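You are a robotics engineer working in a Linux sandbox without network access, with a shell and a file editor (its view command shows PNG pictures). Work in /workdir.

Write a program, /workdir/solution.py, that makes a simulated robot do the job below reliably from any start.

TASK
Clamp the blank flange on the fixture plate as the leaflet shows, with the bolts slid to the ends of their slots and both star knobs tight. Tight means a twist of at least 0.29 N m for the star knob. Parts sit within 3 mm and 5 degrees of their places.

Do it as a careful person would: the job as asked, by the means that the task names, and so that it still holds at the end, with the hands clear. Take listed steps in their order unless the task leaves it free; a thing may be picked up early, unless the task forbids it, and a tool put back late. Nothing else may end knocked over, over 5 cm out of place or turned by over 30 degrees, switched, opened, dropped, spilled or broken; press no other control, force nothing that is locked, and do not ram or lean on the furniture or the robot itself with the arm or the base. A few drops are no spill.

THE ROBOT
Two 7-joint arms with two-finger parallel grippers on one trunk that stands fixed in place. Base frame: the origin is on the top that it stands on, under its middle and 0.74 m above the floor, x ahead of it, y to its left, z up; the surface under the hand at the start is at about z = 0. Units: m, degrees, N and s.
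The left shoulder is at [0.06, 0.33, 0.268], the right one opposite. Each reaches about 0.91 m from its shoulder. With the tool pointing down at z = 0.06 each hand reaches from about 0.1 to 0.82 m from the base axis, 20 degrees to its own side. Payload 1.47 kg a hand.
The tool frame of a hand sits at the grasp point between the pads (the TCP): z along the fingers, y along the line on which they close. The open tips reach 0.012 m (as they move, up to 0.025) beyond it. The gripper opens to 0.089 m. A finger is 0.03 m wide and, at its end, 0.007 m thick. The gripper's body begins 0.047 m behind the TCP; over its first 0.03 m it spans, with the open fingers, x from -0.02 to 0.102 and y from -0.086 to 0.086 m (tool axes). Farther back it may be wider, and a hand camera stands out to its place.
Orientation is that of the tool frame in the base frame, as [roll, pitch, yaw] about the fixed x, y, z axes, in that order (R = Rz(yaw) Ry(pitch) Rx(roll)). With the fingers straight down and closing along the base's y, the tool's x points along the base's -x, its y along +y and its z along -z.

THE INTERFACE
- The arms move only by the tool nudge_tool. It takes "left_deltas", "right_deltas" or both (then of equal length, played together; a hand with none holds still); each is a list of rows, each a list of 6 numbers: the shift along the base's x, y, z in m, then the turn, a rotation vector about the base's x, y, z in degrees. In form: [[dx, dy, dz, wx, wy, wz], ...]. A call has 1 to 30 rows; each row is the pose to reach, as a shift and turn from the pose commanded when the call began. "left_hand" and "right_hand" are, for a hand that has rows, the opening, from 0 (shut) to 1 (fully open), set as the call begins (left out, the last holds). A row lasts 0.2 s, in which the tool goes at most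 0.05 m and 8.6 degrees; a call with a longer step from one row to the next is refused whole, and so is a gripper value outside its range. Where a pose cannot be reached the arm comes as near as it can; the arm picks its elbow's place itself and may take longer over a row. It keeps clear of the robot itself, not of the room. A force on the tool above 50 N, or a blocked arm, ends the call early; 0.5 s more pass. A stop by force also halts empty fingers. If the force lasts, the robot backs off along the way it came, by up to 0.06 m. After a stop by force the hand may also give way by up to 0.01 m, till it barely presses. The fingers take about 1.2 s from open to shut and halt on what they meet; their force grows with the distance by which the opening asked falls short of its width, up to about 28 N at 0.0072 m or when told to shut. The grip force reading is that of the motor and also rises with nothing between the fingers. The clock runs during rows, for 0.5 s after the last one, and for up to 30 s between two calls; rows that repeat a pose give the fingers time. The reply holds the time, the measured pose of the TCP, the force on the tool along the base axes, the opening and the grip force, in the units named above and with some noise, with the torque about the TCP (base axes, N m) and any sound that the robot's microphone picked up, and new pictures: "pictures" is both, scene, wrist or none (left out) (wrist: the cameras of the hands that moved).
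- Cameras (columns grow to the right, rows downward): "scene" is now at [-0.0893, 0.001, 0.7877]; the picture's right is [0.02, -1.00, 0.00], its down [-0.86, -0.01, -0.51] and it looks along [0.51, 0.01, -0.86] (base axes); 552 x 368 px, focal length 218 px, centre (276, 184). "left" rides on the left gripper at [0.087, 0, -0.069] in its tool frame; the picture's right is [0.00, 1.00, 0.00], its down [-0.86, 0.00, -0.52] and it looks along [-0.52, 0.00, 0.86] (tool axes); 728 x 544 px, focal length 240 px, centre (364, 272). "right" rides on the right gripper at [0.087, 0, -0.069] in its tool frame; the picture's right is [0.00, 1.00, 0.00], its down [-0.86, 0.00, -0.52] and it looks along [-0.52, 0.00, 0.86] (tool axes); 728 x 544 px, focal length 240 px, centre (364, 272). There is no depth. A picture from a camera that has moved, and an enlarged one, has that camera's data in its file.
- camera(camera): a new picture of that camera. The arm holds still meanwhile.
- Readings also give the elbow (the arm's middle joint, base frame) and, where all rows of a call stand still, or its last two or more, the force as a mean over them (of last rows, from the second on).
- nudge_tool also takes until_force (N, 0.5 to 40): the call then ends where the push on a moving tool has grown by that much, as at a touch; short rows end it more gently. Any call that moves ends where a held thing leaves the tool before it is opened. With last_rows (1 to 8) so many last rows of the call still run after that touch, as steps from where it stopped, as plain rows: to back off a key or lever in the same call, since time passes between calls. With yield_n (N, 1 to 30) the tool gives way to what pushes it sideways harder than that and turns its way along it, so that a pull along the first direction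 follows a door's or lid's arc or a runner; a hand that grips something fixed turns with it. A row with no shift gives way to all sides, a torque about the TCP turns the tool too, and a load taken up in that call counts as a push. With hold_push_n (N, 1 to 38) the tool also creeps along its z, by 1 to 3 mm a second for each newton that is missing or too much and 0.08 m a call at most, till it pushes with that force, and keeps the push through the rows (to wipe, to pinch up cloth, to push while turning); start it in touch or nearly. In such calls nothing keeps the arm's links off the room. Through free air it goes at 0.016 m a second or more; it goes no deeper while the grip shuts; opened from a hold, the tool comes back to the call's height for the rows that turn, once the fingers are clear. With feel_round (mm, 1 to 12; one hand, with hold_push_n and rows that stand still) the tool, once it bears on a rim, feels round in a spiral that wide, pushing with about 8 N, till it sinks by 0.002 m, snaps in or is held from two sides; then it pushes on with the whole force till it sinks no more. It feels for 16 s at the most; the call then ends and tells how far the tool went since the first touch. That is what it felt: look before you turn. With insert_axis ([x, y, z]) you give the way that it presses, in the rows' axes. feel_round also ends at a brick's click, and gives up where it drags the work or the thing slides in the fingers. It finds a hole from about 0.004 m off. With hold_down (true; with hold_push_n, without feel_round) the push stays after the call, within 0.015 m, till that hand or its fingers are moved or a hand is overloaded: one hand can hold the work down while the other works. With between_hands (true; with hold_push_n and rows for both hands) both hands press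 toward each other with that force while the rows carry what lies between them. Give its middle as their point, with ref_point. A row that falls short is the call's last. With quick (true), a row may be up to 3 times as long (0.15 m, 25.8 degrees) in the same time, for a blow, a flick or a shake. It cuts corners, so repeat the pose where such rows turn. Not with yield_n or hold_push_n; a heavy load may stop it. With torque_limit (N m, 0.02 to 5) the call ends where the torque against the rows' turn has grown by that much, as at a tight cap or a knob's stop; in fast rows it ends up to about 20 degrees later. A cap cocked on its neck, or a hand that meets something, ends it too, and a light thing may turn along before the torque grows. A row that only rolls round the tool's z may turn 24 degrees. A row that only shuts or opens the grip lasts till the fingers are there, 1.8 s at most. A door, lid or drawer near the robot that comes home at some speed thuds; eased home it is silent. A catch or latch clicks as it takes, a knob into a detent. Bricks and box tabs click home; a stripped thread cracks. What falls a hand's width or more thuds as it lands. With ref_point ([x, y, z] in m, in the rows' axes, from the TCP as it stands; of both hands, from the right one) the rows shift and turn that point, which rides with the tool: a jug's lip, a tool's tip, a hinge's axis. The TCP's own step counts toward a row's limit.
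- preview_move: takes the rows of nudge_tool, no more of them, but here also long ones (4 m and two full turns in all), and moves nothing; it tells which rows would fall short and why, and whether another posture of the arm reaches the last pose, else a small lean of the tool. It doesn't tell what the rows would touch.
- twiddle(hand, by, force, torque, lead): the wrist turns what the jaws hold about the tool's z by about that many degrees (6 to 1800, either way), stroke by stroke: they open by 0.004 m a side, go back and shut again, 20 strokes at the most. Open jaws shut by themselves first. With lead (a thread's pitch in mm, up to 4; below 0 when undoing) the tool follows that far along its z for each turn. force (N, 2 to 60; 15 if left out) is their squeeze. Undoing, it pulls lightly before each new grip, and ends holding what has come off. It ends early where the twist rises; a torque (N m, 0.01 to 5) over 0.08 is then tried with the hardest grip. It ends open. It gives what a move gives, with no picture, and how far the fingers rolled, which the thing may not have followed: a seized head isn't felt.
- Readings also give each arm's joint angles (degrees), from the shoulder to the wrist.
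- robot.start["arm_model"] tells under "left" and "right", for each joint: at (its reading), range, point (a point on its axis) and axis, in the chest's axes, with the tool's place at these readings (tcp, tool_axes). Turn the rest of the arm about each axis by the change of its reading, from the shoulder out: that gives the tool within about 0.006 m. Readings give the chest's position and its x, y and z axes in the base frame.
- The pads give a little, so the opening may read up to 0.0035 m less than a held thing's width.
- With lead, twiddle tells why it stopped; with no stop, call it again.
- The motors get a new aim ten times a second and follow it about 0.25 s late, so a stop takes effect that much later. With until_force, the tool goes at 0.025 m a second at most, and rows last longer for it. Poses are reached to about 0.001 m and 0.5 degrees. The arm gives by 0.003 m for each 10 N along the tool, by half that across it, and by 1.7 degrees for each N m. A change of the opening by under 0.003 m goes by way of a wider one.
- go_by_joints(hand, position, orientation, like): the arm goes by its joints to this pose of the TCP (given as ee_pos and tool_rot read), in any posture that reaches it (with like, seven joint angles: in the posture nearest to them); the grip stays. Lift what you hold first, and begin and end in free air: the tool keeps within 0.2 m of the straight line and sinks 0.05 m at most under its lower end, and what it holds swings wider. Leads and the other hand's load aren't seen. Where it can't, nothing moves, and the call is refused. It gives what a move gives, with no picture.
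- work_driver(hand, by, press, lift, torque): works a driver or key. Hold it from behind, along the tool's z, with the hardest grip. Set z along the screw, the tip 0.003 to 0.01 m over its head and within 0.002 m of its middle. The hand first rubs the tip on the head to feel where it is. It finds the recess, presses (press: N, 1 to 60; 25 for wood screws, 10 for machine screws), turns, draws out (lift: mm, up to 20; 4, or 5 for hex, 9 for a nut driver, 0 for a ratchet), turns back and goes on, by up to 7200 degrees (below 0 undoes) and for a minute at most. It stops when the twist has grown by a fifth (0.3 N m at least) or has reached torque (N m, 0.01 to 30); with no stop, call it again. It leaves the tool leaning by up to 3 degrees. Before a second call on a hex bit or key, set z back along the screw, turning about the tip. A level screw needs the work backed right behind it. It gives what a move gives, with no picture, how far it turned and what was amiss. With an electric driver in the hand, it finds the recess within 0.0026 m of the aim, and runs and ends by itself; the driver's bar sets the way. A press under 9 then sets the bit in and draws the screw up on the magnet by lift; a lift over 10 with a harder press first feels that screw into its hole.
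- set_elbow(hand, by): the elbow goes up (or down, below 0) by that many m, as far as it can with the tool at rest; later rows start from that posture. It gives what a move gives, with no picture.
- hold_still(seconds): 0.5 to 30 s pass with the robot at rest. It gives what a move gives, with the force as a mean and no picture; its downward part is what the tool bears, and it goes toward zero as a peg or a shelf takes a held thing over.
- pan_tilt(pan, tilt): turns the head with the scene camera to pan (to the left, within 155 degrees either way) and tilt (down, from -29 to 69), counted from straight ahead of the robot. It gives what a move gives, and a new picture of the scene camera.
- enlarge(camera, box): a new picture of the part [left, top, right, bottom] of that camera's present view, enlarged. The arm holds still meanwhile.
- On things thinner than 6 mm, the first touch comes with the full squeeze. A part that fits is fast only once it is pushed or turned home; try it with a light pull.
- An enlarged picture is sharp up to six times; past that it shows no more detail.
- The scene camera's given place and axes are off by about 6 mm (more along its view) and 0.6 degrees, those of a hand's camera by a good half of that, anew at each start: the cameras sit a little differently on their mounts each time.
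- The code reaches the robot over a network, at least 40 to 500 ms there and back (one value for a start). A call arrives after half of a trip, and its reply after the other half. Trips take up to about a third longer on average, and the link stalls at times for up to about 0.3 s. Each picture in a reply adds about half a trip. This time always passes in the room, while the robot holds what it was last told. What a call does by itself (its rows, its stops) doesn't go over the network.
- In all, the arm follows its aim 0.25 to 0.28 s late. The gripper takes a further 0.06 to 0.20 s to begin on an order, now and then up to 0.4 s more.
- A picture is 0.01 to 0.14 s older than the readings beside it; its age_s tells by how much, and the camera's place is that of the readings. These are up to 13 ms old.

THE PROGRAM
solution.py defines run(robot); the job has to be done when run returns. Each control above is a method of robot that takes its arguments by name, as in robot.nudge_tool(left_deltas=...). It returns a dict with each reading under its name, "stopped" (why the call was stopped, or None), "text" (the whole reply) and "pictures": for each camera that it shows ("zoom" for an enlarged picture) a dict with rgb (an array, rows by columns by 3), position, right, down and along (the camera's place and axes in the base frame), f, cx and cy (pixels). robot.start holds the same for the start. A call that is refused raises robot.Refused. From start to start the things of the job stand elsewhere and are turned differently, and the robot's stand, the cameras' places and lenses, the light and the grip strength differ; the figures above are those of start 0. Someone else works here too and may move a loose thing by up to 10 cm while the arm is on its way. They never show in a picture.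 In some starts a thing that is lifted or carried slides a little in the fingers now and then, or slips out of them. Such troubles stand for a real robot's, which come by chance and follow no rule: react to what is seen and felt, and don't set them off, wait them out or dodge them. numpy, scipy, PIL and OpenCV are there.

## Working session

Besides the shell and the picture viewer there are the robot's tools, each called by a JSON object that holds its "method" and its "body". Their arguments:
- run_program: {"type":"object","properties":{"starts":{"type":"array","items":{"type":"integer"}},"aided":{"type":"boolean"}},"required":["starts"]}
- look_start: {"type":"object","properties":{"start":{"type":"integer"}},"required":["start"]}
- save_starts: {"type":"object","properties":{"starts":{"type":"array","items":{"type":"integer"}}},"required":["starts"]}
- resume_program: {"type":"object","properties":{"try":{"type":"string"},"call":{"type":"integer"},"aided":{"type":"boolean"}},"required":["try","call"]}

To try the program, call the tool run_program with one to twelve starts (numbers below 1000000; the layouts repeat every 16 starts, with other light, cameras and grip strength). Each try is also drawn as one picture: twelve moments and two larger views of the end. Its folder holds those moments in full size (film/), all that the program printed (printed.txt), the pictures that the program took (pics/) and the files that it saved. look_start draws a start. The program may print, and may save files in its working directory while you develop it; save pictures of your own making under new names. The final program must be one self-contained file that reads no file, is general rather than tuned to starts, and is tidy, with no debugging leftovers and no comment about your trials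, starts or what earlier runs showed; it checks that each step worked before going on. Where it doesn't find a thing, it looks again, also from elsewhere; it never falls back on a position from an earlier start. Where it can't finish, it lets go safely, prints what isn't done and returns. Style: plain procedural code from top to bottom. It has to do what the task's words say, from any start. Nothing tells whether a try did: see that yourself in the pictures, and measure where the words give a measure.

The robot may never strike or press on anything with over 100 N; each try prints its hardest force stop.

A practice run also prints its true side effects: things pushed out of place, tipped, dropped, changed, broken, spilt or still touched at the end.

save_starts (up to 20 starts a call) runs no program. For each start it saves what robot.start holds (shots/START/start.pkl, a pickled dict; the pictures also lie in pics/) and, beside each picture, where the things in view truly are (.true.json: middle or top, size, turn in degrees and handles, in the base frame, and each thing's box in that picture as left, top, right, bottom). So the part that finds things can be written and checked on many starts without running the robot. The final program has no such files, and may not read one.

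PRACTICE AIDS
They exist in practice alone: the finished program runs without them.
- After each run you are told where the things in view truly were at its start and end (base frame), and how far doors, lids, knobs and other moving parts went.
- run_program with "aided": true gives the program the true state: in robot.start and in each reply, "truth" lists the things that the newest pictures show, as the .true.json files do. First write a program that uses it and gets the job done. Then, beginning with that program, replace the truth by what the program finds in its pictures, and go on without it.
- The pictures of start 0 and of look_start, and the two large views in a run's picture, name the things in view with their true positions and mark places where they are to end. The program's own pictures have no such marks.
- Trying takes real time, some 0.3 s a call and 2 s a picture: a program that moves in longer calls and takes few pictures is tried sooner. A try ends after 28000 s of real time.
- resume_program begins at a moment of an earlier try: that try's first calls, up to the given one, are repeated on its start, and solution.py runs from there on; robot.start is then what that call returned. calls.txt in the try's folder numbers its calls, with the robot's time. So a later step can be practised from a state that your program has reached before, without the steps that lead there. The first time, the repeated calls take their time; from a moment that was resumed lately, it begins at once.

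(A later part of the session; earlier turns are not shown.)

```bash
cd /workdir && sed -n 118,175p src/35_find.py; cat src/60_survey.py
```

```text
def has_footing(things, part):
    """Whether a part has room on the table, where even a thin thing under its middle is in the way."""
    foot = apply(part['pose'], MODELS[part['name']]['middle']) * [1, 1, 0] + UP * 0.004
    return room_at(things, foot[None])[0] > 0.003 and has_room(things, part)


def ledges(things, views, colour):
    """Points some 24 mm apart on the open, level faces of some things, where the pictures show a colour over them."""
    skins = [MODELS[thing['name']]['skin'] for thing in things]
    points = np.concatenate([apply(thing['pose'], skin[skin[:, 5] > 0.99, :3]) for thing, skin in zip(things, skins)])
    points = points[(room_at(things, points + UP * 0.004) > 0.003) & (colour_votes(views, points[None])[colour, 0] > 0.55)]
    return points[np.unique((points / (0.024, 0.024, 0.005)).round(), axis=0, return_index=True)[1]]


def settle(model, pose, views):
    """Tips and shifts a model step by step to where the pictures show it best, since a dropped part may lean on something."""
    steps = np.array(list(itertools.product(range(-2, 3), repeat=3))) / 2
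    for tolerance in np.repeat([0.004, 0.002, 0.001], 4):
        middle = frame(apply(pose, model['middle']))
        turns = np.r_[[0 * UP], np.eye(3), -np.eye(3)] * np.degrees(1.5 * tolerance / model['radius'])
        tipped = [middle @ frame(turn=turn) @ inverse(middle) @ pose for turn in turns]
        pose, score = best_match(model, tipped, views, steps * tolerance, tolerance)
    return pose, score


def detect(views, known, wanted, middle, reach, fallen=False):
    """Finds the wanted numbers of parts on a stretch of the table, apart from the known things.

    What shows in one picture only gets a lower score."""
    views = [among(view, known) for view in views]
    cells = (level_shifts(*reach, 0.004) + middle * [1, 1, 0]).reshape(2 * round(reach[0] / 0.004) + 1, -1, 3)
    votes, found = colour_votes(views, cells), []
    for names in (('holder', 'flange', 'knob', 'plug', 'strap'), ('bolt', 'post', 'washer')):
        options = []
        for name in (name for name in names if wanted.get(name)):
            model, rests = MODELS[name], resting_poses(name, fallen)
            size = np.hypot(*apply(rests[0], model['corners']).T[:2]).max()
            marked = votes[model['colour']] > 0.55
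            marked[marked] = room_at(known + found, cells[marked] + UP * 0.007) > 0.003
            near, wide = (ndimage.gaussian_filter(marked * votes[model['colour']], size / scale) for scale in (0.009, 0.003))
            heat = near - wide
            peaks = (heat == ndimage.maximum_filter(heat, 7)) & (heat > 0.12)
            for seed in cells[peaks][np.argsort(-heat[peaks])[:16]]:
                pose, score = examine(name, [shifted(pose, seed) for pose in rests], views, max(0.016, size / 3))
                options.append(dict(name=name, pose=pose, score=score * (0, 0.6, 1)[len(best_views(views, model, pose, 2))]))
        for part in sorted(options, key=lambda part: -part['score']):
            needed = sum(other['name'] == part['name'] for other in found) < wanted[part['name']]
            if needed and part['score'] > 0.35 and has_footing(known + found, part):
                found.append(part)
    return found


# ---------------------------------------------------------------- looking

def hand_view(job, hand, point=None, half_width=None):
    """A picture of a hand's camera; given a point, an enlarged one that shows half_width to its sides."""
    tool = tool_pose(job, hand)
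    pose, lens = tool @ job['mounts'][hand], job['robot'].start['pictures'][hand]
    if point is None:
        picture = call(job, 'camera', camera=hand)['pictures'][hand]
    else:
        size, local = np.array(lens['rgb'].shape[1::-1]), apply(inverse(pose), point)
        half = size / size[1] * np.clip(half_width * lens['f'] / local[2], size[1] / 12, size[1] / 2)
        middle = np.clip(local[:2] / local[2] * lens['f'] + (lens['cx'], lens['cy']), half, size - half)
        picture = call(job, 'enlarge', camera=hand, box=np.r_[middle - half, middle + half].tolist())['pictures']['zoom']
    fingers = gripper_shape(round(opening_of(job, hand) / MM), with_camera=False)
    return dict(view_of(picture, pose, [(fingers, tool)]), hand=hand, tool=tool, **job['tints'][hand])


def scene_view(picture):
    pose = frame(picture['position'])
    pose[:3, :3] = Rotation.from_matrix(np.c_[picture['right'], picture['down'], picture['along']]).as_matrix()
    return view_of(picture, pose)


def middle_of(thing):
    return apply(thing['pose'], MODELS[thing['name']]['middle'])


def others(job, *left_out):
    return [thing for thing in job['things'] if not any(thing is other for other in left_out)]


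def clear_the_view(job):
    """Lifts both hands over the leaflet's height, opens them and takes them to the sides."""
    for hand in HANDS:
        here = tool_pose(job, hand)
        glide(job, hand, shifted(here, UP * max(0.0, 0.33 - here[2, 3])), **{f'{hand}_hand': 1.0})
    for hand in sorted(HANDS, key=lambda hand: tool_pose(job, hand)[1, 3] * INWARD[hand]):
        park(job, hand)


def find_standing(name, view, middles, reach, yaws):
    """Where a large thing stands in a picture of the scene camera, and how well it matches."""
    model, shifts = MODELS[name], level_shifts(*reach, 0.006)
    guesses = [best_match(model, [frame(middle, UP * yaw) for yaw in yaws], [view], shifts, 0.007)[0] for middle in middles]
    poses = [fit(model, guess, [view], [8, 8, 0, 0, 0, 4], reaches=(10, 7, 5)) for guess in guesses]
    return max(((pose, match(model, pose, [view], 0.004)) for pose in poses), key=lambda found: found[1])


def find_plate_and_leaflet(job):
    """The rough places of the plate and the leaflet, from the scene camera."""
    for pan, tilt in ((0, 56), (20, 62), (-20, 50), (0, 44)):
        view = scene_view(call(job, 'pan_tilt', pan=pan, tilt=tilt)['pictures']['scene'])
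        ahead = [(0.35, y, 0) for y in np.linspace(-0.4, 0.4, 5)]
        plate, plate_score = find_standing('plate', view, ahead, (0.16, 0.1), range(-20, 21, 4))
        behind = [apply(plate, (0.3, y, 0)) for y in np.linspace(-0.3, 0.3, 5)]
        leaflet, leaflet_score = find_standing('leaflet', view, behind, (0.16, 0.08), range(-32, 33, 4))
        if plate_score > 0.24 and leaflet_score > 0.35:
            job['plate'], job['leaflet'] = dict(name='plate', pose=plate), dict(name='leaflet', pose=leaflet)
            job['things'] += [job['plate'], job['leaflet']]
            return
    raise Trouble('the plate and the leaflet are not to be seen')


def nearer_hand(job, point):
    return min(HANDS, key=lambda hand: bearing(job, hand, point)[0])


def look_at_plate(job, hand, turn):
    """Close pictures of the plate from four sides."""
    radius, heading = bearing(job, hand, job['plate']['pose'][:3, 3])
    return [hand_view(job, hand) for yaw in (-130, -45, 45, 130)
            if travel(job, hand, around(job, hand, np.clip(radius, 0.24, 0.64), heading, 0.105, yaw + turn))]


def look_over_table(job, hand, turn):
    """Pictures of the table from above, round an arm's axis."""
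    far = [(0.36, heading, 0.3, 0, 20) for heading in (70, 25, -20)]
    near = [(0.24, heading, 0.19, 0, 5) for heading in (-35, 20, 75)]
    return [hand_view(job, hand) for radius, heading, *rest in far + near
            if travel(job, hand, around(job, hand, radius, heading + turn, *rest))]


def look_at(job, point, half_width, count, height=0.14):
    """Pictures of a place from several sides, with the nearer hand."""
    hand = min(HANDS, key=lambda hand: bearing(job, hand, point)[0] - 0.2 * (hand not in job['parked']))
    radius, heading = bearing(job, hand, point)
    ready_fingers(job, hand, FULLY_OPEN)
    views = []
    for yaw, aside in ((-60, 0), (60, 0), (0, 0), (-120, 0), (120, 0), (-20, -20), (20, -35)):
        pose = around(job, hand, np.clip(radius, 0.22, 0.64), heading + aside, height, yaw)
        if len(views) < count and travel(job, hand, pose):
            views.append(hand_view(job, hand, point, half_width))
    return views


def missing(job):
    """How many of each part are not found."""
    return {name: count - sum(thing['name'] == name for thing in job['things']) for name, count in COUNTS.items()}


def look_closer(job, part, views, fallen):
    """Measures a part on the table from close by, adding the pictures to some others; tells whether it is really there."""
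    close = look_at(job, middle_of(part), 2.5 * MODELS[part['name']]['radius'], 2)
    views += close
    pose, score = best_rest(part['name'], middle_of(part), [among(view, others(job, part)) for view in close], fallen)
    if score < SURE or not has_footing(others(job, part), dict(part, pose=pose)):
        return False
    part['pose'] = pose
    return True


def find_parts(job, views, middle, reach, fallen=False, trusted=np.inf):
    """Adds the missing parts that some pictures show; each gets a closer look first, unless it has a trusted score."""
    ruled_out = []
    for _ in range(3):
        found = detect(views, job['things'] + ruled_out, missing(job), middle, reach, fallen)
        job['things'] += found
        false = [part for part in found if part['score'] < trusted and not look_closer(job, part, views, fallen)]
        job['things'] = others(job, *false)
        ruled_out += false
        if not false:
            return


def search_table(job, views, **options):
    find_parts(job, views, apply(job['plate']['pose'], (0, -0.04, 0)), (0.34, 0.62), **options)


def measure_on_plate(job, part, views):
    """Measures a part on the plate afresh, by its edges alone; gives the share of them that the pictures show."""
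    views = [dict(among(view, others(job, part)), table=None) for view in views]
    yaws = range(0, PERIODS['knob'], 10) if part['name'] == 'knob' else (0,)
    pose, _ = examine(part['name'], [part['pose'] @ frame(turn=UP * yaw) for yaw in yaws], views, 0.008)
    views = best_views(views, MODELS[part['name']], pose, 4)
    score = match(MODELS[part['name']], pose, views, 0.0008) if views else 0.0
    if score > SHOWS:
        part['pose'] = pose
    return score


def search_plate(job, name, seats):
    """Adds a missing part that has dropped into one of some seats, or onto the plate or what is fitted there."""
    model, fixture = MODELS[name], [job['plate'], *job['seated'].values()]
    views = [among(view, fixture) for view in look_at(job, middle_of(job['plate']), 0.2, 3, height=0.17)]
    shifts = level_shifts(0.016, 0.016, 0.004)
    guesses = [best_match(model, [shifted(pose, seed) for pose in resting_poses(name, fallen)], views, shifts, 0.004)
               for seed in ledges(fixture, views, model['colour']) for fallen in (False, True)]
    settled = [settle(model, pose, views)[0] for pose, _ in sorted(guesses, key=lambda guess: -guess[1])[:24]]
    poses = seats + [pose for pose in settled if has_room(job['things'], dict(name=name, pose=pose))]
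    for pose in sorted(poses, key=lambda pose: -match(model, pose, views, 0.001))[:2]:
        part = dict(name=name, pose=pose)
        if measure_on_plate(job, part, look_at(job, middle_of(part), model['radius'] + 0.025, 3, height=0.17)) > 0.45:
            job['things'].append(part)
            return


def survey(job):
    """Measures the plate and the cameras' mounts, and finds all loose things."""
    views = []
    for turn in (0, 20, -20):
        for hand in HANDS:
            views += look_at_plate(job, hand, turn) + look_over_table(job, hand, turn)
        plate, mounts, score = calibrate(job['plate']['pose'], views)
        if score < 0.4:
            continue
        job['plate']['pose'], job['mounts'] = plate, mounts
        for hand in HANDS:
            own = [view for view in views if view['hand'] == hand]
            for view in own:
                view['pose'] = view['tool'] @ mounts[hand]
            job['tints'][hand] = dict(table=table_colour([among(view, job['things']) for view in own], plate))
        measure_leaflet(job, views)
        views = [dict(view, **job['tints'][view['hand']]) for view in views]
        search_table(job, views, trusted=SURE)
        if not any(missing(job).values()):
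            return
    if not all(job['tints'].values()):
        raise Trouble('the plate could not be measured')


def measure_leaflet(job, views):
    model, pose = MODELS['leaflet'], job['leaflet']['pose']
    views = sorted((dict(view, table=None) for view in views), key=lambda view: -share_seen(view, model, pose))[:4]
    poses = [pose @ frame(turn=UP * yaw) for yaw in range(-4, 5, 2)]
    pose, _ = best_match(model, poses, views, level_shifts(0.04, 0.024, 0.004), 0.005)
    job['leaflet']['pose'] = fit(model, pose, views, [5, 5, 0, 0, 0, 2], reaches=(6, 4, 3))
```

```bash
cd /workdir && cat src/40_kin.py src/50_motion.py
```

```text
# ---------------------------------------------------------------- the arms

def about(axis, degrees):
    """Rotation matrices about the y (1) or z (2) axis, for any array of angles."""
    i, j = (axis + 1) % 3, (axis + 2) % 3
    angle = np.radians(degrees)
    matrix = np.zeros(np.shape(angle) + (3, 3))
    matrix[..., axis, axis] = 1
    matrix[..., i, i] = matrix[..., j, j] = np.cos(angle)
    matrix[..., j, i], matrix[..., i, j] = np.sin(angle), -np.sin(angle)
    return matrix


def arm_model(start, hand):
    """An arm's links as they lie with all joints at zero, where the axes are z and y in turn."""
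    given = start['arm_model'][hand]
    pose, points, signs = frame(start['chest position']), [], []
    for point, axis, angle in zip(np.array(given['point']), unit(given['axis']), given['at']):
        points.append(apply(pose, point))
        signs.append(np.sign((pose[:3, :3] @ axis).sum()))
        pose = pose @ frame(point) @ frame(turn=-angle * axis) @ frame(-point)
    return dict(shoulder=points[0], upper=points[3] - points[0], fore=points[4] - points[3],
                hand=apply(pose, given['tcp']) - points[4], signs=np.array(signs), limits=np.array(given['range']))


def arm_chain(arm, joints):
    """The elbow, the wrist and the tool's pose at joint angles (one set or an array of them)."""
    angles = np.asarray(joints) * arm['signs']
    links = list(itertools.accumulate((about(2 - i % 2, angles[..., i]) for i in range(7)), np.matmul))
    elbow = arm['shoulder'] + links[2] @ arm['upper']
    wrist = elbow + links[3] @ arm['fore']
    tool = np.tile(np.eye(4), angles.shape[:-1] + (1, 1))
    tool[..., :3, :3], tool[..., :3, 3] = links[6] @ about(2, 180), wrist + links[5] @ arm['hand']
    return elbow, wrist, tool


def posture(arm, pose):
    """The joint angles for a tool pose with the elbow upright over the arm's line; None if out of reach."""
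    last = np.arange(-166.0, 167, 2)
    hand = pose[:3, :3] @ about(2, -last - 180)
    wrist = pose[:3, 3] - hand @ arm['hand'] - arm['shoulder']
    upper, fore = np.linalg.norm(arm['upper']), np.linalg.norm(arm['fore'])
    cosine = ((wrist ** 2).sum(1) - upper ** 2 - fore ** 2) / (2 * upper * fore)
    bend = np.degrees(np.arccos(cosine.clip(-1, 1)) + np.arctan2(*arm['upper'][::2]) - np.arctan2(*arm['fore'][::2]))
    bent = arm['upper'] + about(1, bend) @ arm['fore']
    heading = np.degrees(np.arctan2(wrist[:, 1], wrist[:, 0]))
    pitch = np.degrees(np.arctan2(np.hypot(*wrist.T[:2]), wrist[:, 2]) - np.arctan2(bent[:, 0], bent[:, 2]))
    end = (about(2, heading) @ about(1, pitch + bend)).transpose(0, 2, 1) @ hand
    twist, nod = np.degrees([np.arctan2(-end[:, 0, 1], end[:, 1, 1]), np.arctan2(-end[:, 2, 0], end[:, 2, 2])])
    rows, miss = np.c_[heading, pitch, 0 * last, bend, twist, nod, last] * arm['signs'], end[:, 2, 1]
    usable = ((rows > arm['limits'][:, 0] + 3) & (rows < arm['limits'][:, 1] - 3)).all(1)
    usable &= (cosine < 0.95) & (abs(rows[:, 4]) < 110) & (rows[:, 5] > 8)
    roots = np.flatnonzero((miss[:-1] * miss[1:] <= 0) & usable[:-1] & usable[1:])
    found = [rows[i] + (rows[i + 1] - rows[i]) * miss[i] / (miss[i] - miss[i + 1]) for i in roots]
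    return min(found, key=lambda angles: abs(angles[4]), default=None)


# ---------------------------------------------------------------- moving

HANDS = ('left', 'right')
INWARD = {'left': -1, 'right': 1}
FULLY_OPEN = 0.089
CLEAR_HEIGHT = 0.095
SNAG = 16


class Stuck(Exception):
    """The job can't go on."""


class Trouble(Stuck):
    """A step that did not work, and may be tried again."""


def lost(part):
    """Marks a part for a new search, and gives the trouble to raise."""
    part['lost'] = True
    return Trouble(f'the {part["name"]} is not where it was')


def other_hand(hand):
    return HANDS[1 - HANDS.index(hand)]


def call(job, control, **arguments):
    reply = getattr(job['robot'], control)(**arguments)
    job['now'].update(reply)
    return reply


def reading(job, hand, name):
    return np.array(job['now'][f'{hand}_{name}'], float)


def tool_pose(job, hand):
    pose = frame(reading(job, hand, 'ee_pos'))
    pose[:3, :3] = Rotation.from_euler('xyz', reading(job, hand, 'tool_rot'), degrees=True).as_matrix()
    return pose


def opening_of(job, hand):
    return float(reading(job, hand, 'gripper_width'))


def row_to(job, hand, pose):
    here = tool_pose(job, hand)
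    return np.r_[pose[:3, 3] - here[:3, 3], turn_of(pose @ inverse(here))]


def nudge(job, hand, row, rows=1, **options):
    """Plays a shift and turn in equal rows; tells whether the call ran to its end."""
    deltas = [(np.array(row, float) * (k + 1) / rows).tolist() for k in range(rows)]
    return call(job, 'nudge_tool', **{f'{hand}_deltas': deltas}, **options)['stopped'] is None


def glide(job, hand, pose, step=0.02, **options):
    """Moves the tool in a straight line."""
    row = row_to(job, hand, pose)
    rows = max(np.linalg.norm(row[:3]) / step, np.linalg.norm(row[3:]) / 6)
    return nudge(job, hand, row, int(np.clip(np.ceil(rows), 1, 30)), **options)


def set_fingers(job, hand, opening):
    for _ in range(3):
        if nudge(job, hand, np.zeros(6), **{f'{hand}_hand': min(1.0, opening / FULLY_OPEN)}):
            return


def swing(job, hand, pose, angles):
    """Moves the arm evenly by its joints; tells whether it got there.

    A wide arc is cut in two, since the robot would take another way that stays nearer to the straight line."""
    here, halfway = tool_pose(job, hand), (reading(job, hand, 'joint angles') + angles) / 2
    midway = arm_chain(job['arms'][hand], halfway)[2]
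    if np.allclose(pose, here, atol=0.0004):
        return True
    if np.linalg.norm((midway - (here + pose) / 2)[:3, 3]) > 0.13:
        return swing(job, hand, midway, halfway) and swing(job, hand, pose, angles)
    orientation = Rotation.from_matrix(pose[:3, :3]).as_euler('xyz', degrees=True).tolist()
    try:
        call(job, 'go_by_joints', hand=hand, position=pose[:3, 3].tolist(), orientation=orientation, like=angles.tolist())
    except job['robot'].Refused:
        return False
    check_hold(job)
    return np.linalg.norm(row_to(job, hand, pose)[:3]) < 4 * MM


def around(job, hand, radius, heading, height, yaw=0.0, pitch=0.0):
    """A tool pose by its distance and heading (inward from ahead) from the arm's own axis."""
    axis = frame(job['arms'][hand]['shoulder'] * [1, 1, 0], (0, 0, heading * INWARD[hand]))
    return axis @ pointing_down((radius, 0, height), yaw) @ frame(turn=(0, pitch, 0))


def bearing(job, hand, point):
    """A point's distance and heading from an arm's own axis."""
    out = point[:2] - job['arms'][hand]['shoulder'][:2]
    return np.linalg.norm(out), np.degrees(np.arctan2(out[1], out[0])) * INWARD[hand]


def obstacles(things):
    """Points all over some things."""
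    return np.concatenate([apply(thing['pose'], MODELS[thing['name']]['skin'][:, :3]) for thing in things])


def clearance(body, pose, cloud):
    """How far a hull stays from the points of a cloud, up to 0.03 m."""
    corners = apply(pose, body['corners'])
    near = cloud[((cloud > corners.min(0) - 0.03) & (cloud < corners.max(0) + 0.03)).all(1)]
    return gaps(body, apply(inverse(pose), near)).min(initial=0.03)


def lowest(body, pose):
    return apply(pose, body['corners'])[:, 2].min()


def apart(body, pose, other):
    """How far any corner of a hull lies apart in two poses."""
    return np.linalg.norm(apply(pose - other, body['corners']), axis=1).max()


def carried(job, hand):
    """The hulls that ride with a tool, each with its pose in the tool frame."""
    bodies = [(gripper_shape(round(opening_of(job, hand) / MM)), np.eye(4))]
    if job['held'] is not None and job['held']['hand'] == hand:
        bodies.append((MODELS[job['held']['part']['name']], inverse(job['held']['grip'])))
    return bodies


def underside(job, hand, pose):
    """The height of the lowest thing that rides with a tool at a pose."""
    return min(lowest(body, pose @ grasp) for body, grasp in carried(job, hand))


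def surroundings(job):
    """Points all over everything but the held part."""
    return obstacles(others(job, job['held'] and job['held']['part']))


def arm_clearance(job, elbow, wrist, tool):
    """How far the forearm and the wrist stay from the leaflet, the only tall thing."""
    links = np.r_[np.linspace(elbow, wrist, 10), np.linspace(wrist, apply(tool, (0, 0, -0.2)), 4)]
    return min([gaps(MODELS['leaflet'], apply(inverse(thing['pose']), links)).min() - 0.06
                for thing in job['things'] if thing['name'] == 'leaflet'], default=1.0)


def room_for(job, hand, elbow, wrist, tool, cloud):
    """How far an arm and what rides with its tool stay from the table and from all things."""
    return min(arm_clearance(job, elbow, wrist, tool), underside(job, hand, tool),
               *(clearance(body, tool @ grasp, cloud) for body, grasp in carried(job, hand)))


def way_is_clear(job, hand, postures):
    """Whether the arm passes everything when its joints go evenly from one posture to the next; near the ends it may be tight."""
    angles = np.concatenate([np.linspace(a, b, 3 + int(abs((b - a) * [1, 1, 1, 1, 0.5, 0.5, 0.2]).max() / 1.5))
                             for a, b in zip(postures, postures[1:])])
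    (elbows, wrists, tools), cloud = arm_chain(job['arms'][hand], angles), surroundings(job)

    def room(i, rise=0.0):
        return room_for(job, hand, elbows[i], wrists[i], shifted(tools[i], UP * rise), cloud)

    end_rooms = np.array([min(room(i), max(0.005, min(room(i, rise) for rise in (0.02, 0.04, 0.06)))) for i in (0, -1)])
    for i, tool in enumerate(tools):
        aside = np.linalg.norm(tools[[0, -1], :2, 3] - tool[:2, 3], axis=1)
        too_low = underside(job, hand, tool) < CLEAR_HEIGHT - 0.01 and aside.min() > 0.05
        if too_low or room(i) < min(0.018, *(end_rooms - 0.002 + 0.15 * aside)):
            return False
    return True


def raised(job, hand, pose, height):
    """The pose drawn back and up till all that rides with the tool is at that height, and kept within reach."""
    back = UP - pose[:3, 2]
    pose = shifted(pose, back / back[2] * max(height - underside(job, hand, pose), 0))
    out = (pose[:3, 3] - job['arms'][hand]['shoulder']) * [1, 1, 0]
    nearer = [shifted(pose, unit(out) * shift * np.sign(0.4 - np.linalg.norm(out))) for shift in np.arange(0, 0.2, 0.02)]
    return next((option for option in nearer if posture(job['arms'][hand], option) is not None), pose)


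def draw_up(job, hand, rise):
    """Raises the tool, backward and away from the arm's base or wherever it has more room; tells whether it went freely."""
    tool, bodies, cloud = tool_pose(job, hand), carried(job, hand), np.r_[surroundings(job), job['keep_off']]
    out = (tool[:3, 3] - job['arms'][hand]['shoulder']) * [1, 1, 0]
    usual = (UP - 0.6 * tool[:3, 2] * [1, 1, 0]) * rise + unit(out) * max(0.0, 0.115 - np.linalg.norm(out))

    def worth(shift):
        rooms = [min(0.01 * share, *(clearance(body, shifted(tool, shift * share) @ grasp, cloud) for body, grasp in bodies))
                 for share in (0.25, 0.5, 1)]
        return sum(rooms) - 0.1 * np.linalg.norm(shift - usual)

    best = max(usual + level_shifts(0.024, 0.024, 0.008), key=worth)
    return glide(job, hand, shifted(tool, best), step=0.005, until_force=SNAG)


def ways(job, hand, pose):
    """Lists of poses that may lead to a pose: straight, then ever higher, then away from the mast or near the arm's axis."""
    yield [pose]
    here, axis = tool_pose(job, hand), frame(job['arms'][hand]['shoulder'])
    levels = [(height, raised(job, hand, here, height), raised(job, hand, pose, height))
              for height in (CLEAR_HEIGHT, 0.125, 0.16, 0.22, 0.3)]
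    for _, up, over in levels:
        yield from ([up, pose], [over, pose], [up, over, pose])
    outward = axis @ frame(turn=UP * -40 * INWARD[hand]) @ inverse(axis)
    headings = [min(bearing(job, hand, end[:3, 3])[1], 65) for end in (here, pose)]
    for height, up, over in levels:
        for radius in (0.36, 0.26):
            yield [up, *(raised(job, hand, around(job, hand, radius, heading, 0), height) for heading in headings), over, pose]
        yield [up, outward @ up, outward @ over, over, pose]


def travel(job, hand, pose, margin=0.012):
    """Takes the tool through free air to a pose that has this much room; tells whether it got there."""
    angles = posture(job['arms'][hand], pose)
    if angles is None or room_for(job, hand, *arm_chain(job['arms'][hand], angles), surroundings(job)) < margin:
        return False
    if other_hand(hand) not in job['parked']:
        park(job, other_hand(hand))
    job['parked'].discard(hand)
    return follow_a_way(job, hand, pose)


def clear_ways(job, hand, pose):
    """The ways to a pose that pass everything, each as its poses with their joint angles."""
    for way in ways(job, hand, pose):
        postures = [reading(job, hand, 'joint angles')] + [posture(job['arms'][hand], point) for point in way]
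        if all(angles is not None for angles in postures) and way_is_clear(job, hand, postures):
            yield zip(way, postures[1:])


def follow_a_way(job, hand, pose):
    """Tries the clear ways in turn; seeks new ones where one breaks off midway, and from higher up where none starts."""
    for _ in range(12):
        before = tool_pose(job, hand)
        for way in clear_ways(job, hand, pose):
            if all(swing(job, hand, point, angles) for point, angles in way):
                return True
            if not np.allclose(before, tool_pose(job, hand), atol=0.002):
                break
        else:
            if underside(job, hand, before) > 0.26:
                return False
            draw_up(job, hand, 0.05)
            check_hold(job)
    return False


def ready_fingers(job, hand, opening):
    """Sets the fingers for a new task, high enough to touch nothing by it."""
    if opening > opening_of(job, hand) + 0.002:
        follow_a_way(job, hand, raised(job, hand, tool_pose(job, hand), 0.115))
    set_fingers(job, hand, opening)


def check_hold(job):
    """Notices when the held part has left the fingers."""
    held = job['held']
    if held is None:
        return
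    if 'left the tool' in str(job['now'].get('stopped')) or opening_of(job, held['hand']) < held['width'] - 0.005:
        held['part']['pose'], job['held'] = held_pose(job), None
        raise lost(held['part'])


def held_pose(job):
    return tool_pose(job, job['held']['hand']) @ inverse(job['held']['grip'])


def park(job, hand):
    """Takes an arm out of the way, to its own side."""
    if not follow_a_way(job, hand, around(job, hand, 0.4, -75, 0.33)):
        raise Trouble(f'the {hand} arm finds no way to its side')
    job['parked'].add(hand)
```

```bash
cd /workdir && cat src/70_plan.py src/80_handle.py
```

```text
# ---------------------------------------------------------------- choosing a grip

# In mm and degrees: the width between the pads, the height of the pinch on the part, how far the
# finger tips reach past the pinch, and the step between the tool's yaws on the part.
GRIPS = dict(bolt=(11.7, 64, 14, 15), post=(23.6, 24, 7, 15), plug=(29.4, 33, 10, 15), flange=(47.8, 22, 9.5, 15),
             strap=(28.2, 8, 6, 180), washer=(27.8, 5.5, 4, 15), knob=(45.2, 23.5, 10, 60))

# Further grips for a fallen part, each with a turn about its pinch and a cost: a bolt lower on its shank or by its
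# head, a strap across its thickness, a knob across the tips of two lobes; and, for what lies along a wall, by both ends.
ACROSS, END_ON = (0, 0, 0), (-69.28, -69.28, 69.28)
FALLEN_GRIPS = dict(
    bolt=[(11.7, 44, 14, 15, ACROSS, 0.7), (11.7, 24, 14, 15, ACROSS, 1.4),
          (23.6, 4, 6, 90, ACROSS, 5), (78, 39, 3, 180, END_ON, 20)],
    post=[(38.8, 19.4, 6, 180, END_ON, 14)],
    plug=[(46, 23, 9, 180, END_ON, 14)],
    strap=[(14, 7, 6, 180, (90, 0, 0), 0.7)],
    knob=[(49.6, 23.5, 10, 60, (0, 0, 30), 0.7)])
SPARE = 0.014
HOVER = 0.06
TIGHT_SPOT = -0.003


def both_ways(amounts):
    return sorted({*amounts, *(-amount for amount in amounts)}, key=abs)


@functools.cache
def grips(name, fallen=False):
    """The grips on a part, each as its cost, its width and the tool's pose in the part's frame; the best come first."""
    kinds, pitches, shares = [(*GRIPS[name], ACROSS, 0)], [0, 10, 20, 30, 45, 60, 90], [1, 0.5]
    if fallen:
        kinds, pitches, shares = kinds + FALLEN_GRIPS.get(name, []), pitches + [135, 150, 165, 180], shares + [0.1]
    asides, options = [0, 10, 18, 26, 34] if name == 'strap' else [0, 10], []
    for width, height, depth, step, turn, cost in kinds:
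        for yaw, pitch, aside, share in itertools.product(range(0, 360, step), both_ways(pitches), both_ways(asides), shares):
            pad = np.array([aside * MM, 0, tip_reach(width * MM) - depth * share * MM])
            pose = frame(UP * height * MM, turn) @ pointing_down(0 * UP, yaw) @ frame(turn=(0, pitch, 0)) @ frame(-pad)
            options.append((cost + abs(wrap(pitch, 180)) / 8 + aside ** 2 / 70 + 3 * (1 - share), width * MM, pose))
    return sorted(options, key=lambda option: option[0])


def strain(job, hand, opening, poses, cloud):
    """What it costs to have the gripper at some poses: little where there is room, infinite where it can't be."""
    arm, body = job['arms'][hand], gripper_shape(round(opening / MM))
    if lowest(body, poses[0]) < 0.0018 or poses[0][2, 2] > -0.45:
        return np.inf
    costs = []
    for pose in poses:
        angles = posture(arm, pose)
        if angles is None:
            return np.inf
        elbow, wrist, _ = arm_chain(arm, angles)
        room = min(clearance(body, shifted(pose, UP * 0.004), cloud) - 0.004, arm_clearance(job, elbow, wrist, pose))
        own_room = clearance(gripper_shape(round(opening / MM), with_camera=False), pose, job['keep_off'])
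        across = min(bearing(job, other_hand(hand), point)[0] for point in (wrist, pose[:3, 3]))
        if room < 0 or own_room < -0.003 or across < 0.18:
            return np.inf
        limit = np.minimum(angles - arm['limits'][:, 0], arm['limits'][:, 1] - angles)[:6].min()
        costs.append(np.interp(room, [0, 0.004], [2, 0]) + np.interp(own_room, [-0.003, 0.002, 0.02], [10, 2, 0])
                     + np.interp(across, [0.18, 0.27], [10, 0]) + np.interp(limit, [3, 12], [2, 0])
                     + np.interp(np.linalg.norm(wrist - arm['shoulder']), [0.5, 0.62], [0, 1.5]) + abs(angles[6]) / 300)
    return max(costs)


def backed_off(pose, distance):
    return pose @ frame(-UP * distance)


def pick_strain(job, hand, width, pose, cloud):
    """The cost of coming to a grip, and the opening for it.

    Narrow fingers may pass close by what lies next to the part; wide open, they pass on both sides of an arm's base."""
    way = [backed_off(pose, HOVER * share) for share in (0, 0.25, 0.5, 1)]
    usual, narrow = width + SPARE, width + 0.006
    if lowest(gripper_shape(round(usual / MM)), pose) < 0.0018 or posture(job['arms'][hand], pose) is None:
        return np.inf, usual
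    options, beside = [(0, usual, cloud)], np.linalg.norm(cloud - pose[:3, 3], axis=1) < width / 2 + 0.045
    if clearance(gripper_shape(round(usual / MM)), pose, cloud[beside]) < 0.004:
        if all(clearance(gripper_shape(round(narrow / MM)), point, cloud[beside]) > 0.0012 for point in way):
            options.append((5, narrow, cloud[~beside]))
    elif bearing(job, hand, pose[:3, 3])[0] < 0.13:
        options.append((2, FULLY_OPEN, cloud))
    return min((extra + strain(job, hand, opening, way, points), opening) for extra, opening, points in options)


def place_strain(job, hand, width, pose, entry, cloud):
    return strain(job, hand, width + SPARE, [shifted(pose, UP * rise) for rise in (0, entry + 0.03)], cloud)


def was_refused(job, hand, pose):
    return any(np.linalg.norm(pose[:3, 3] - refused[:3, 3]) < 0.02 and np.linalg.norm(turn_of(pose @ inverse(refused))) < 18
               for other, refused in job['refused'] if other == hand)


def has_fallen(part):
    return lean_of(part['pose']) > 15


def choose_grip(job, part, targets, entry, suits=None):
    """The hand, grip and target with which a part is best taken from where it is to one of some targets."""
    here, there, best = obstacles(job['things']), obstacles(others(job, part)), dict(cost=np.inf)
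    for (cost, width, grip), hand in itertools.product(grips(part['name'], has_fallen(part)), HANDS):
        pose = part['pose'] @ grip
        if cost >= best['cost']:
            break
        if abs(pose[2, 1]) > 0.52 or was_refused(job, hand, pose):
            continue
        pick_cost, opening = pick_strain(job, hand, width, pose, here)
        cost += pick_cost + 8 * abs(pose[2, 1]) + 0.5 * (hand in job['parked'])
        for target in targets:
            end = target @ grip
            if cost < best['cost'] and (suits is None or suits(hand, end)) and not was_refused(job, hand, end):
                total = cost + place_strain(job, hand, width, end, entry, there)
                if total < best['cost']:
                    best = dict(cost=total, hand=hand, grip=grip, width=width, opening=opening, target=target)
    return dict(best, part=part, entry=entry)


def cheapest(plans):
    return min(plans, key=lambda plan: plan['cost'], default=dict(cost=np.inf))


def alike(name, pose):
    """The poses in which a part looks the same as in the given one."""
    return [pose @ frame(turn=UP * yaw) for yaw in range(0, 360, PERIODS.get(name, 30))]


# ---------------------------------------------------------------- handling one part

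def in_reach(job, hand, pose):
    row = row_to(job, hand, pose)
    text = job['robot'].preview_move(**{f'{hand}_deltas': [(row * share).tolist() for share in (0.5, 1)]})['text']
    return 'fall short' not in text


def confirm(job, hand, part):
    """Measures a resting part afresh from where the hand is; tells whether it shows there."""
    name, middle = part['name'], frame(middle_of(part))
    view = among(hand_view(job, hand, middle[:3, 3], MODELS[name]['radius'] + 0.025), others(job, part))
    if lowest(MODELS[name], part['pose']) > 0.004:
        return measure_on_plate(job, part, [view]) > SHOWS
    yaws = (0, 180) if name == 'strap' else (0,)
    pose, score = examine(name, [middle @ frame(turn=UP * yaw) @ inverse(middle) @ part['pose'] for yaw in yaws], [view], 0.008)
    if score > SURE:
        part['pose'] = pose
    return score > SURE


def feel_down(job, hand, width):
    """Sets the finger tips down on what a low part lies on, so that they hold all of its height."""
    if opening_of(job, hand) > width + SPARE + 0.003:
        set_fingers(job, hand, width + SPARE)
    nudge(job, hand, [0, 0, -0.006, 0, 0, 0], 10, until_force=2.5)


def take(job, plan):
    """Shuts the fingers on a part with the planned grip."""
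    part, hand, width = plan['part'], plan['hand'], plan['width']
    name, planned = part['name'], part['pose'] @ plan['grip']
    ready_fingers(job, hand, plan['opening'])
    if not (travel(job, hand, backed_off(planned, HOVER), TIGHT_SPOT) and in_reach(job, hand, planned)):
        job['refused'].append((hand, planned))
        park(job, hand)
        raise Trouble(f'the {hand} arm does not reach the {name}')
    if not confirm(job, hand, part):
        job['refused'].append((hand, planned))
        raise lost(part)
    pose = part['pose'] @ plan['grip']
    if np.linalg.norm(pose[:3, 3] - planned[:3, 3]) > 0.004 or np.linalg.norm(turn_of(pose @ inverse(planned))) > 12:
        raise Trouble(f'the {name} has shifted')
    stages = (0.035, 0.01), (0.006, 0.005), (0, 0.003)
    if not all(glide(job, hand, backed_off(pose, distance), step, until_force=6) for distance, step in stages):
        glide(job, hand, backed_off(pose, HOVER))
        job['refused'].append((hand, planned))
        raise Trouble(f'the fingers meet something at the {name}')
    if lowest(gripper_shape(round(width / MM)), pose) < lowest(MODELS[name], part['pose']) + 0.005:
        feel_down(job, hand, width)
    off = apply(inverse(tool_pose(job, hand)), pose[:3, 3])
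    set_fingers(job, hand, 0)
    if abs(opening_of(job, hand) - width) > 0.003:
        set_fingers(job, hand, max(opening_of(job, hand) + SPARE, plan['opening']))
        glide(job, hand, backed_off(pose, HOVER))
        raise lost(part)
    job['held'] = dict(part=part, hand=hand, width=width, grip=plan['grip'] @ frame(-off * [1, 0, 1]))


def lift(job):
    """Lifts the held part and sees whether it has come along; from the fixture it goes straight up, as it may be on a bolt."""
    hand, height = job['held']['hand'], lowest(MODELS[job['held']['part']['name']], held_pose(job))
    if height > 0.008:
        above = shifted(tool_pose(job, hand), UP * max(CLEAR_HEIGHT - height, 0.025))
        free = glide(job, hand, above, step=0.004, until_force=SNAG)
    else:
        free = draw_up(job, hand, 0.025)
    if measure_hold(job) > 0.012 or not free:
        let_down(job)


def measure_hold(job):
    """Measures how the part sits between the fingers; gives how far it has slid or swivelled there."""
    check_hold(job)
    held, before = job['held'], held_pose(job)
    model, tool = MODELS[held['part']['name']], tool_pose(job, held['hand'])
    view = among(hand_view(job, held['hand'], apply(before, model['middle']), model['radius'] + 0.015), others(job, held['part']))
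    pinch, angles = tool @ frame(UP * 0.015), np.arange(-18, 19, 3)
    swivels = [pinch @ frame(turn=(0, angle, 0)) @ inverse(pinch) @ before for angle in angles]
    aside = unit(np.cross(UP, tool[:3, 1]))
    axes = np.c_[aside, tool[:3, 1], np.cross(aside, tool[:3, 1])]
    steps = level_shifts(0.006, 0.018, 0.0005) + (0, 0.01, 0)
    slides = steps @ axes[:, [0, 2, 1]].T
    doubts = np.minimum(abs(steps), 0.012) @ [40, 8, 0] + 0.015 * abs(angles)[:, None]
    scores = np.array([edge_scores(model, swivel, view, slides, 0.0006) for swivel in swivels]) - doubts
    i, j = np.unravel_index(scores.argmax(), scores.shape)
    pose = fit(model, shifted(swivels[i], slides[j]), [view], [0.3, 0.3, 0.3, 0, 0.5, 1], axes, reaches=(1.2, 0.8))
    held['grip'] = inverse(pose) @ tool
    return apart(model, pose, before)


def carry(job, pose):
    """Brings the held part to a pose in free air, allowing for how it sits in the fingers; tells whether there was a way."""
    held = job['held']
    for _ in range(3):
        if not travel(job, held['hand'], pose @ held['grip'], TIGHT_SPOT):
            return False
        measure_hold(job)
        if apart(MODELS[held['part']['name']], held_pose(job), pose) < 0.003:
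            break
    return True


def push_to(job, pose, force=4):
    """Moves the held part slowly toward a pose till it meets something; gives its height over that pose."""
    glide(job, job['held']['hand'], pose @ job['held']['grip'], step=0.0012, until_force=force)
    check_hold(job)
    return (held_pose(job) - pose)[2, 3]


def lower(job, target, entry):
    """Lowers the held part into its target; tells whether it went in.

    If it is held up it is rubbed round the rim; a bolt would swivel at that, and is tried to both sides instead."""
    hand, name = job['held']['hand'], job['held']['part']['name']
    across = job['plate']['pose'][:3, 1] * MM

    def home():
        return (held_pose(job) - target)[2, 3] < min(0.0035, entry / 2)

    for _ in range(3):
        if not carry(job, shifted(target, UP * (entry + 0.008))):
            break
        for aside in (0, 0, 0.8, -0.8, 1.6, -1.6) if name == 'bolt' else (0,):
            above = shifted(target, UP * (entry + 0.0025) + across * aside)
            for _ in range(2):
                glide(job, hand, above @ job['held']['grip'], step=0.004)
            push_to(job, shifted(held_pose(job), UP * -(entry + 0.006)), force=3.5)
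            if home():
                return True
        for _ in range(0 if name == 'bolt' else 2):
            nudge(job, hand, np.zeros(6), 3, hold_push_n=7, feel_round=4, insert_axis=[0, 0, -1])
            check_hold(job)
            if home():
                return True
        glide(job, hand, shifted(tool_pose(job, hand), UP * (target[2, 3] + entry + 0.008 - held_pose(job)[2, 3])), step=0.005)
    return False


def let_go(job):
    """Opens the fingers and draws the hand up from the part."""
    held, hand = job['held'], job['held']['hand']
    held['part']['pose'], job['held'] = held_pose(job), None
    set_fingers(job, hand, held['width'] + SPARE)
    glide(job, hand, shifted(backed_off(tool_pose(job, hand), 0.02), UP * 0.03), step=0.012)


def let_down(job):
    """Lowers the held part straight down till it bears, and lets it go there; it has to be found anew."""
    part = job['held']['part']
    depth = lowest(MODELS[part['name']], held_pose(job)) + 0.005
    nudge(job, job['held']['hand'], [0, 0, -depth, 0, 0, 0], 30, until_force=3)
    let_go(job)
    raise lost(part)


def set_down(job, target):
    """Sets the held part down on the table; tells whether there was a way."""
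    part = job['held']['part']
    if not carry(job, shifted(target, UP * 0.012)):
        return False
    push_to(job, shifted(target, UP * -0.005), force=3)
    let_go(job)
    part['pose'] = target
    return True


def open_spots(job, part):
    """Open places that the hands reach from above: three near a part's way to the plate, and two wide ones on each side."""
    spots = apply(job['plate']['pose'], level_shifts(0.24, 0.52, 0.04))
    hands = np.array([nearer_hand(job, spot) for spot in spots])
    radii = np.array([bearing(job, hand, spot)[0] for hand, spot in zip(hands, spots)])
    rooms = np.linalg.norm(obstacles(job['things'])[::3, None, :2] - spots[:, :2], axis=2).min(0)
    rooms[(radii < 0.27) | (radii > 0.5) | (spots[:, 0] < 0.12)] = -1
    near = spots[rooms > min(MODELS[part['name']]['radius'] + 0.05, np.sort(rooms)[-6])]
    ways_there = np.linalg.norm(near - middle_of(part), axis=1) + np.linalg.norm(near - job['plate']['pose'][:3, 3], axis=1)
    wide = [spots[np.argsort(abs(radii - 0.35) / 2 - rooms + (hands != hand))][:4:3] for hand in HANDS]
    return near[np.argsort(ways_there)][:6:2], np.concatenate(wide)


def upright_places(job, part):
    near, wide = open_spots(job, part)
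    return [pose for spot in (np.r_[near, wide] if has_fallen(part) else near) for pose in alike(part['name'], frame(spot))]


def lying_places(job, part, rests):
    """Poses in which a part lies on a wide open place in some ways, across the line from the nearer arm."""
    model, (_, wide), poses = MODELS[part['name']], open_spots(job, part), []
    for spot, across, rest in itertools.product(wide, (90, -90), rests):
        out = spot - job['arms'][nearer_hand(job, spot)]['shoulder']
        pose = frame(turn=UP * (across + np.degrees(np.arctan2(out[1], out[0]) - np.arctan2(rest[1, 2], rest[0, 2])))) @ rest
        poses.append(shifted(pose, spot - apply(pose, model['middle']) * [1, 1, 0] - UP * lowest(model, pose)))
    return poses


def plan_relay(job, part):
    """A plan to set a part on an open place from where it can be taken better: upright if that can be done.

    What is upside down is tipped so that it comes to lie on its side, a strap on its edge so that it comes to lie flat."""
    name, lean = part['name'], lean_of(part['pose'])
    if name == 'strap' and lean > 60:
        places = lying_places(job, part, [frame(turn=(55 * side, 0, 0)) for side in (1, -1)])
    elif lean > 150:
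        places = lying_places(job, part, alike(name, frame(turn=(105, 0, 0))))
    else:
        places = upright_places(job, part)
    plan = choose_grip(job, part, places, 0)
    if plan['cost'] > 15 and has_fallen(part):
        plan = cheapest([plan, choose_grip(job, part, lying_places(job, part, [part['pose']]), 0)])
    return dict(plan, cost=plan['cost'] + 6, relay=True)


def put_away(job):
    """Sets the held part down on an open place, or else where it came from, or else where it is."""
    held = job['held']
    part, cloud = held['part'], obstacles(others(job, held['part']))
    places = upright_places(job, part)
    places.sort(key=lambda place: place_strain(job, held['hand'], held['width'], place @ held['grip'], 0, cloud))
    if not any(set_down(job, place) for place in places[:3] + [part['pose']]):
        let_down(job)


def find_again(job, part):
    """Looks for a lost part near its last place."""
    job['things'] = others(job, part)
    place = middle_of(part) * [1, 1, 0]
    views = look_at(job, place, 0.2, 3, height=0.18)
    for fallen in (False, True):
        if missing(job)[part['name']]:
            find_parts(job, views, place, (0.26, 0.26), fallen)


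def look_everywhere(job, name, seats):
    """Looks for what is missing of a kind all over the table, and then on the plate and in some seats."""
    views = []
    for turn in (0, 20):
        if missing(job)[name]:
            views += [view for hand in HANDS for view in look_over_table(job, hand, turn)]
        for fallen in (False, True):
            if missing(job)[name]:
                search_table(job, views, fallen=fallen)
        if missing(job)[name]:
            search_plate(job, name, seats)
```

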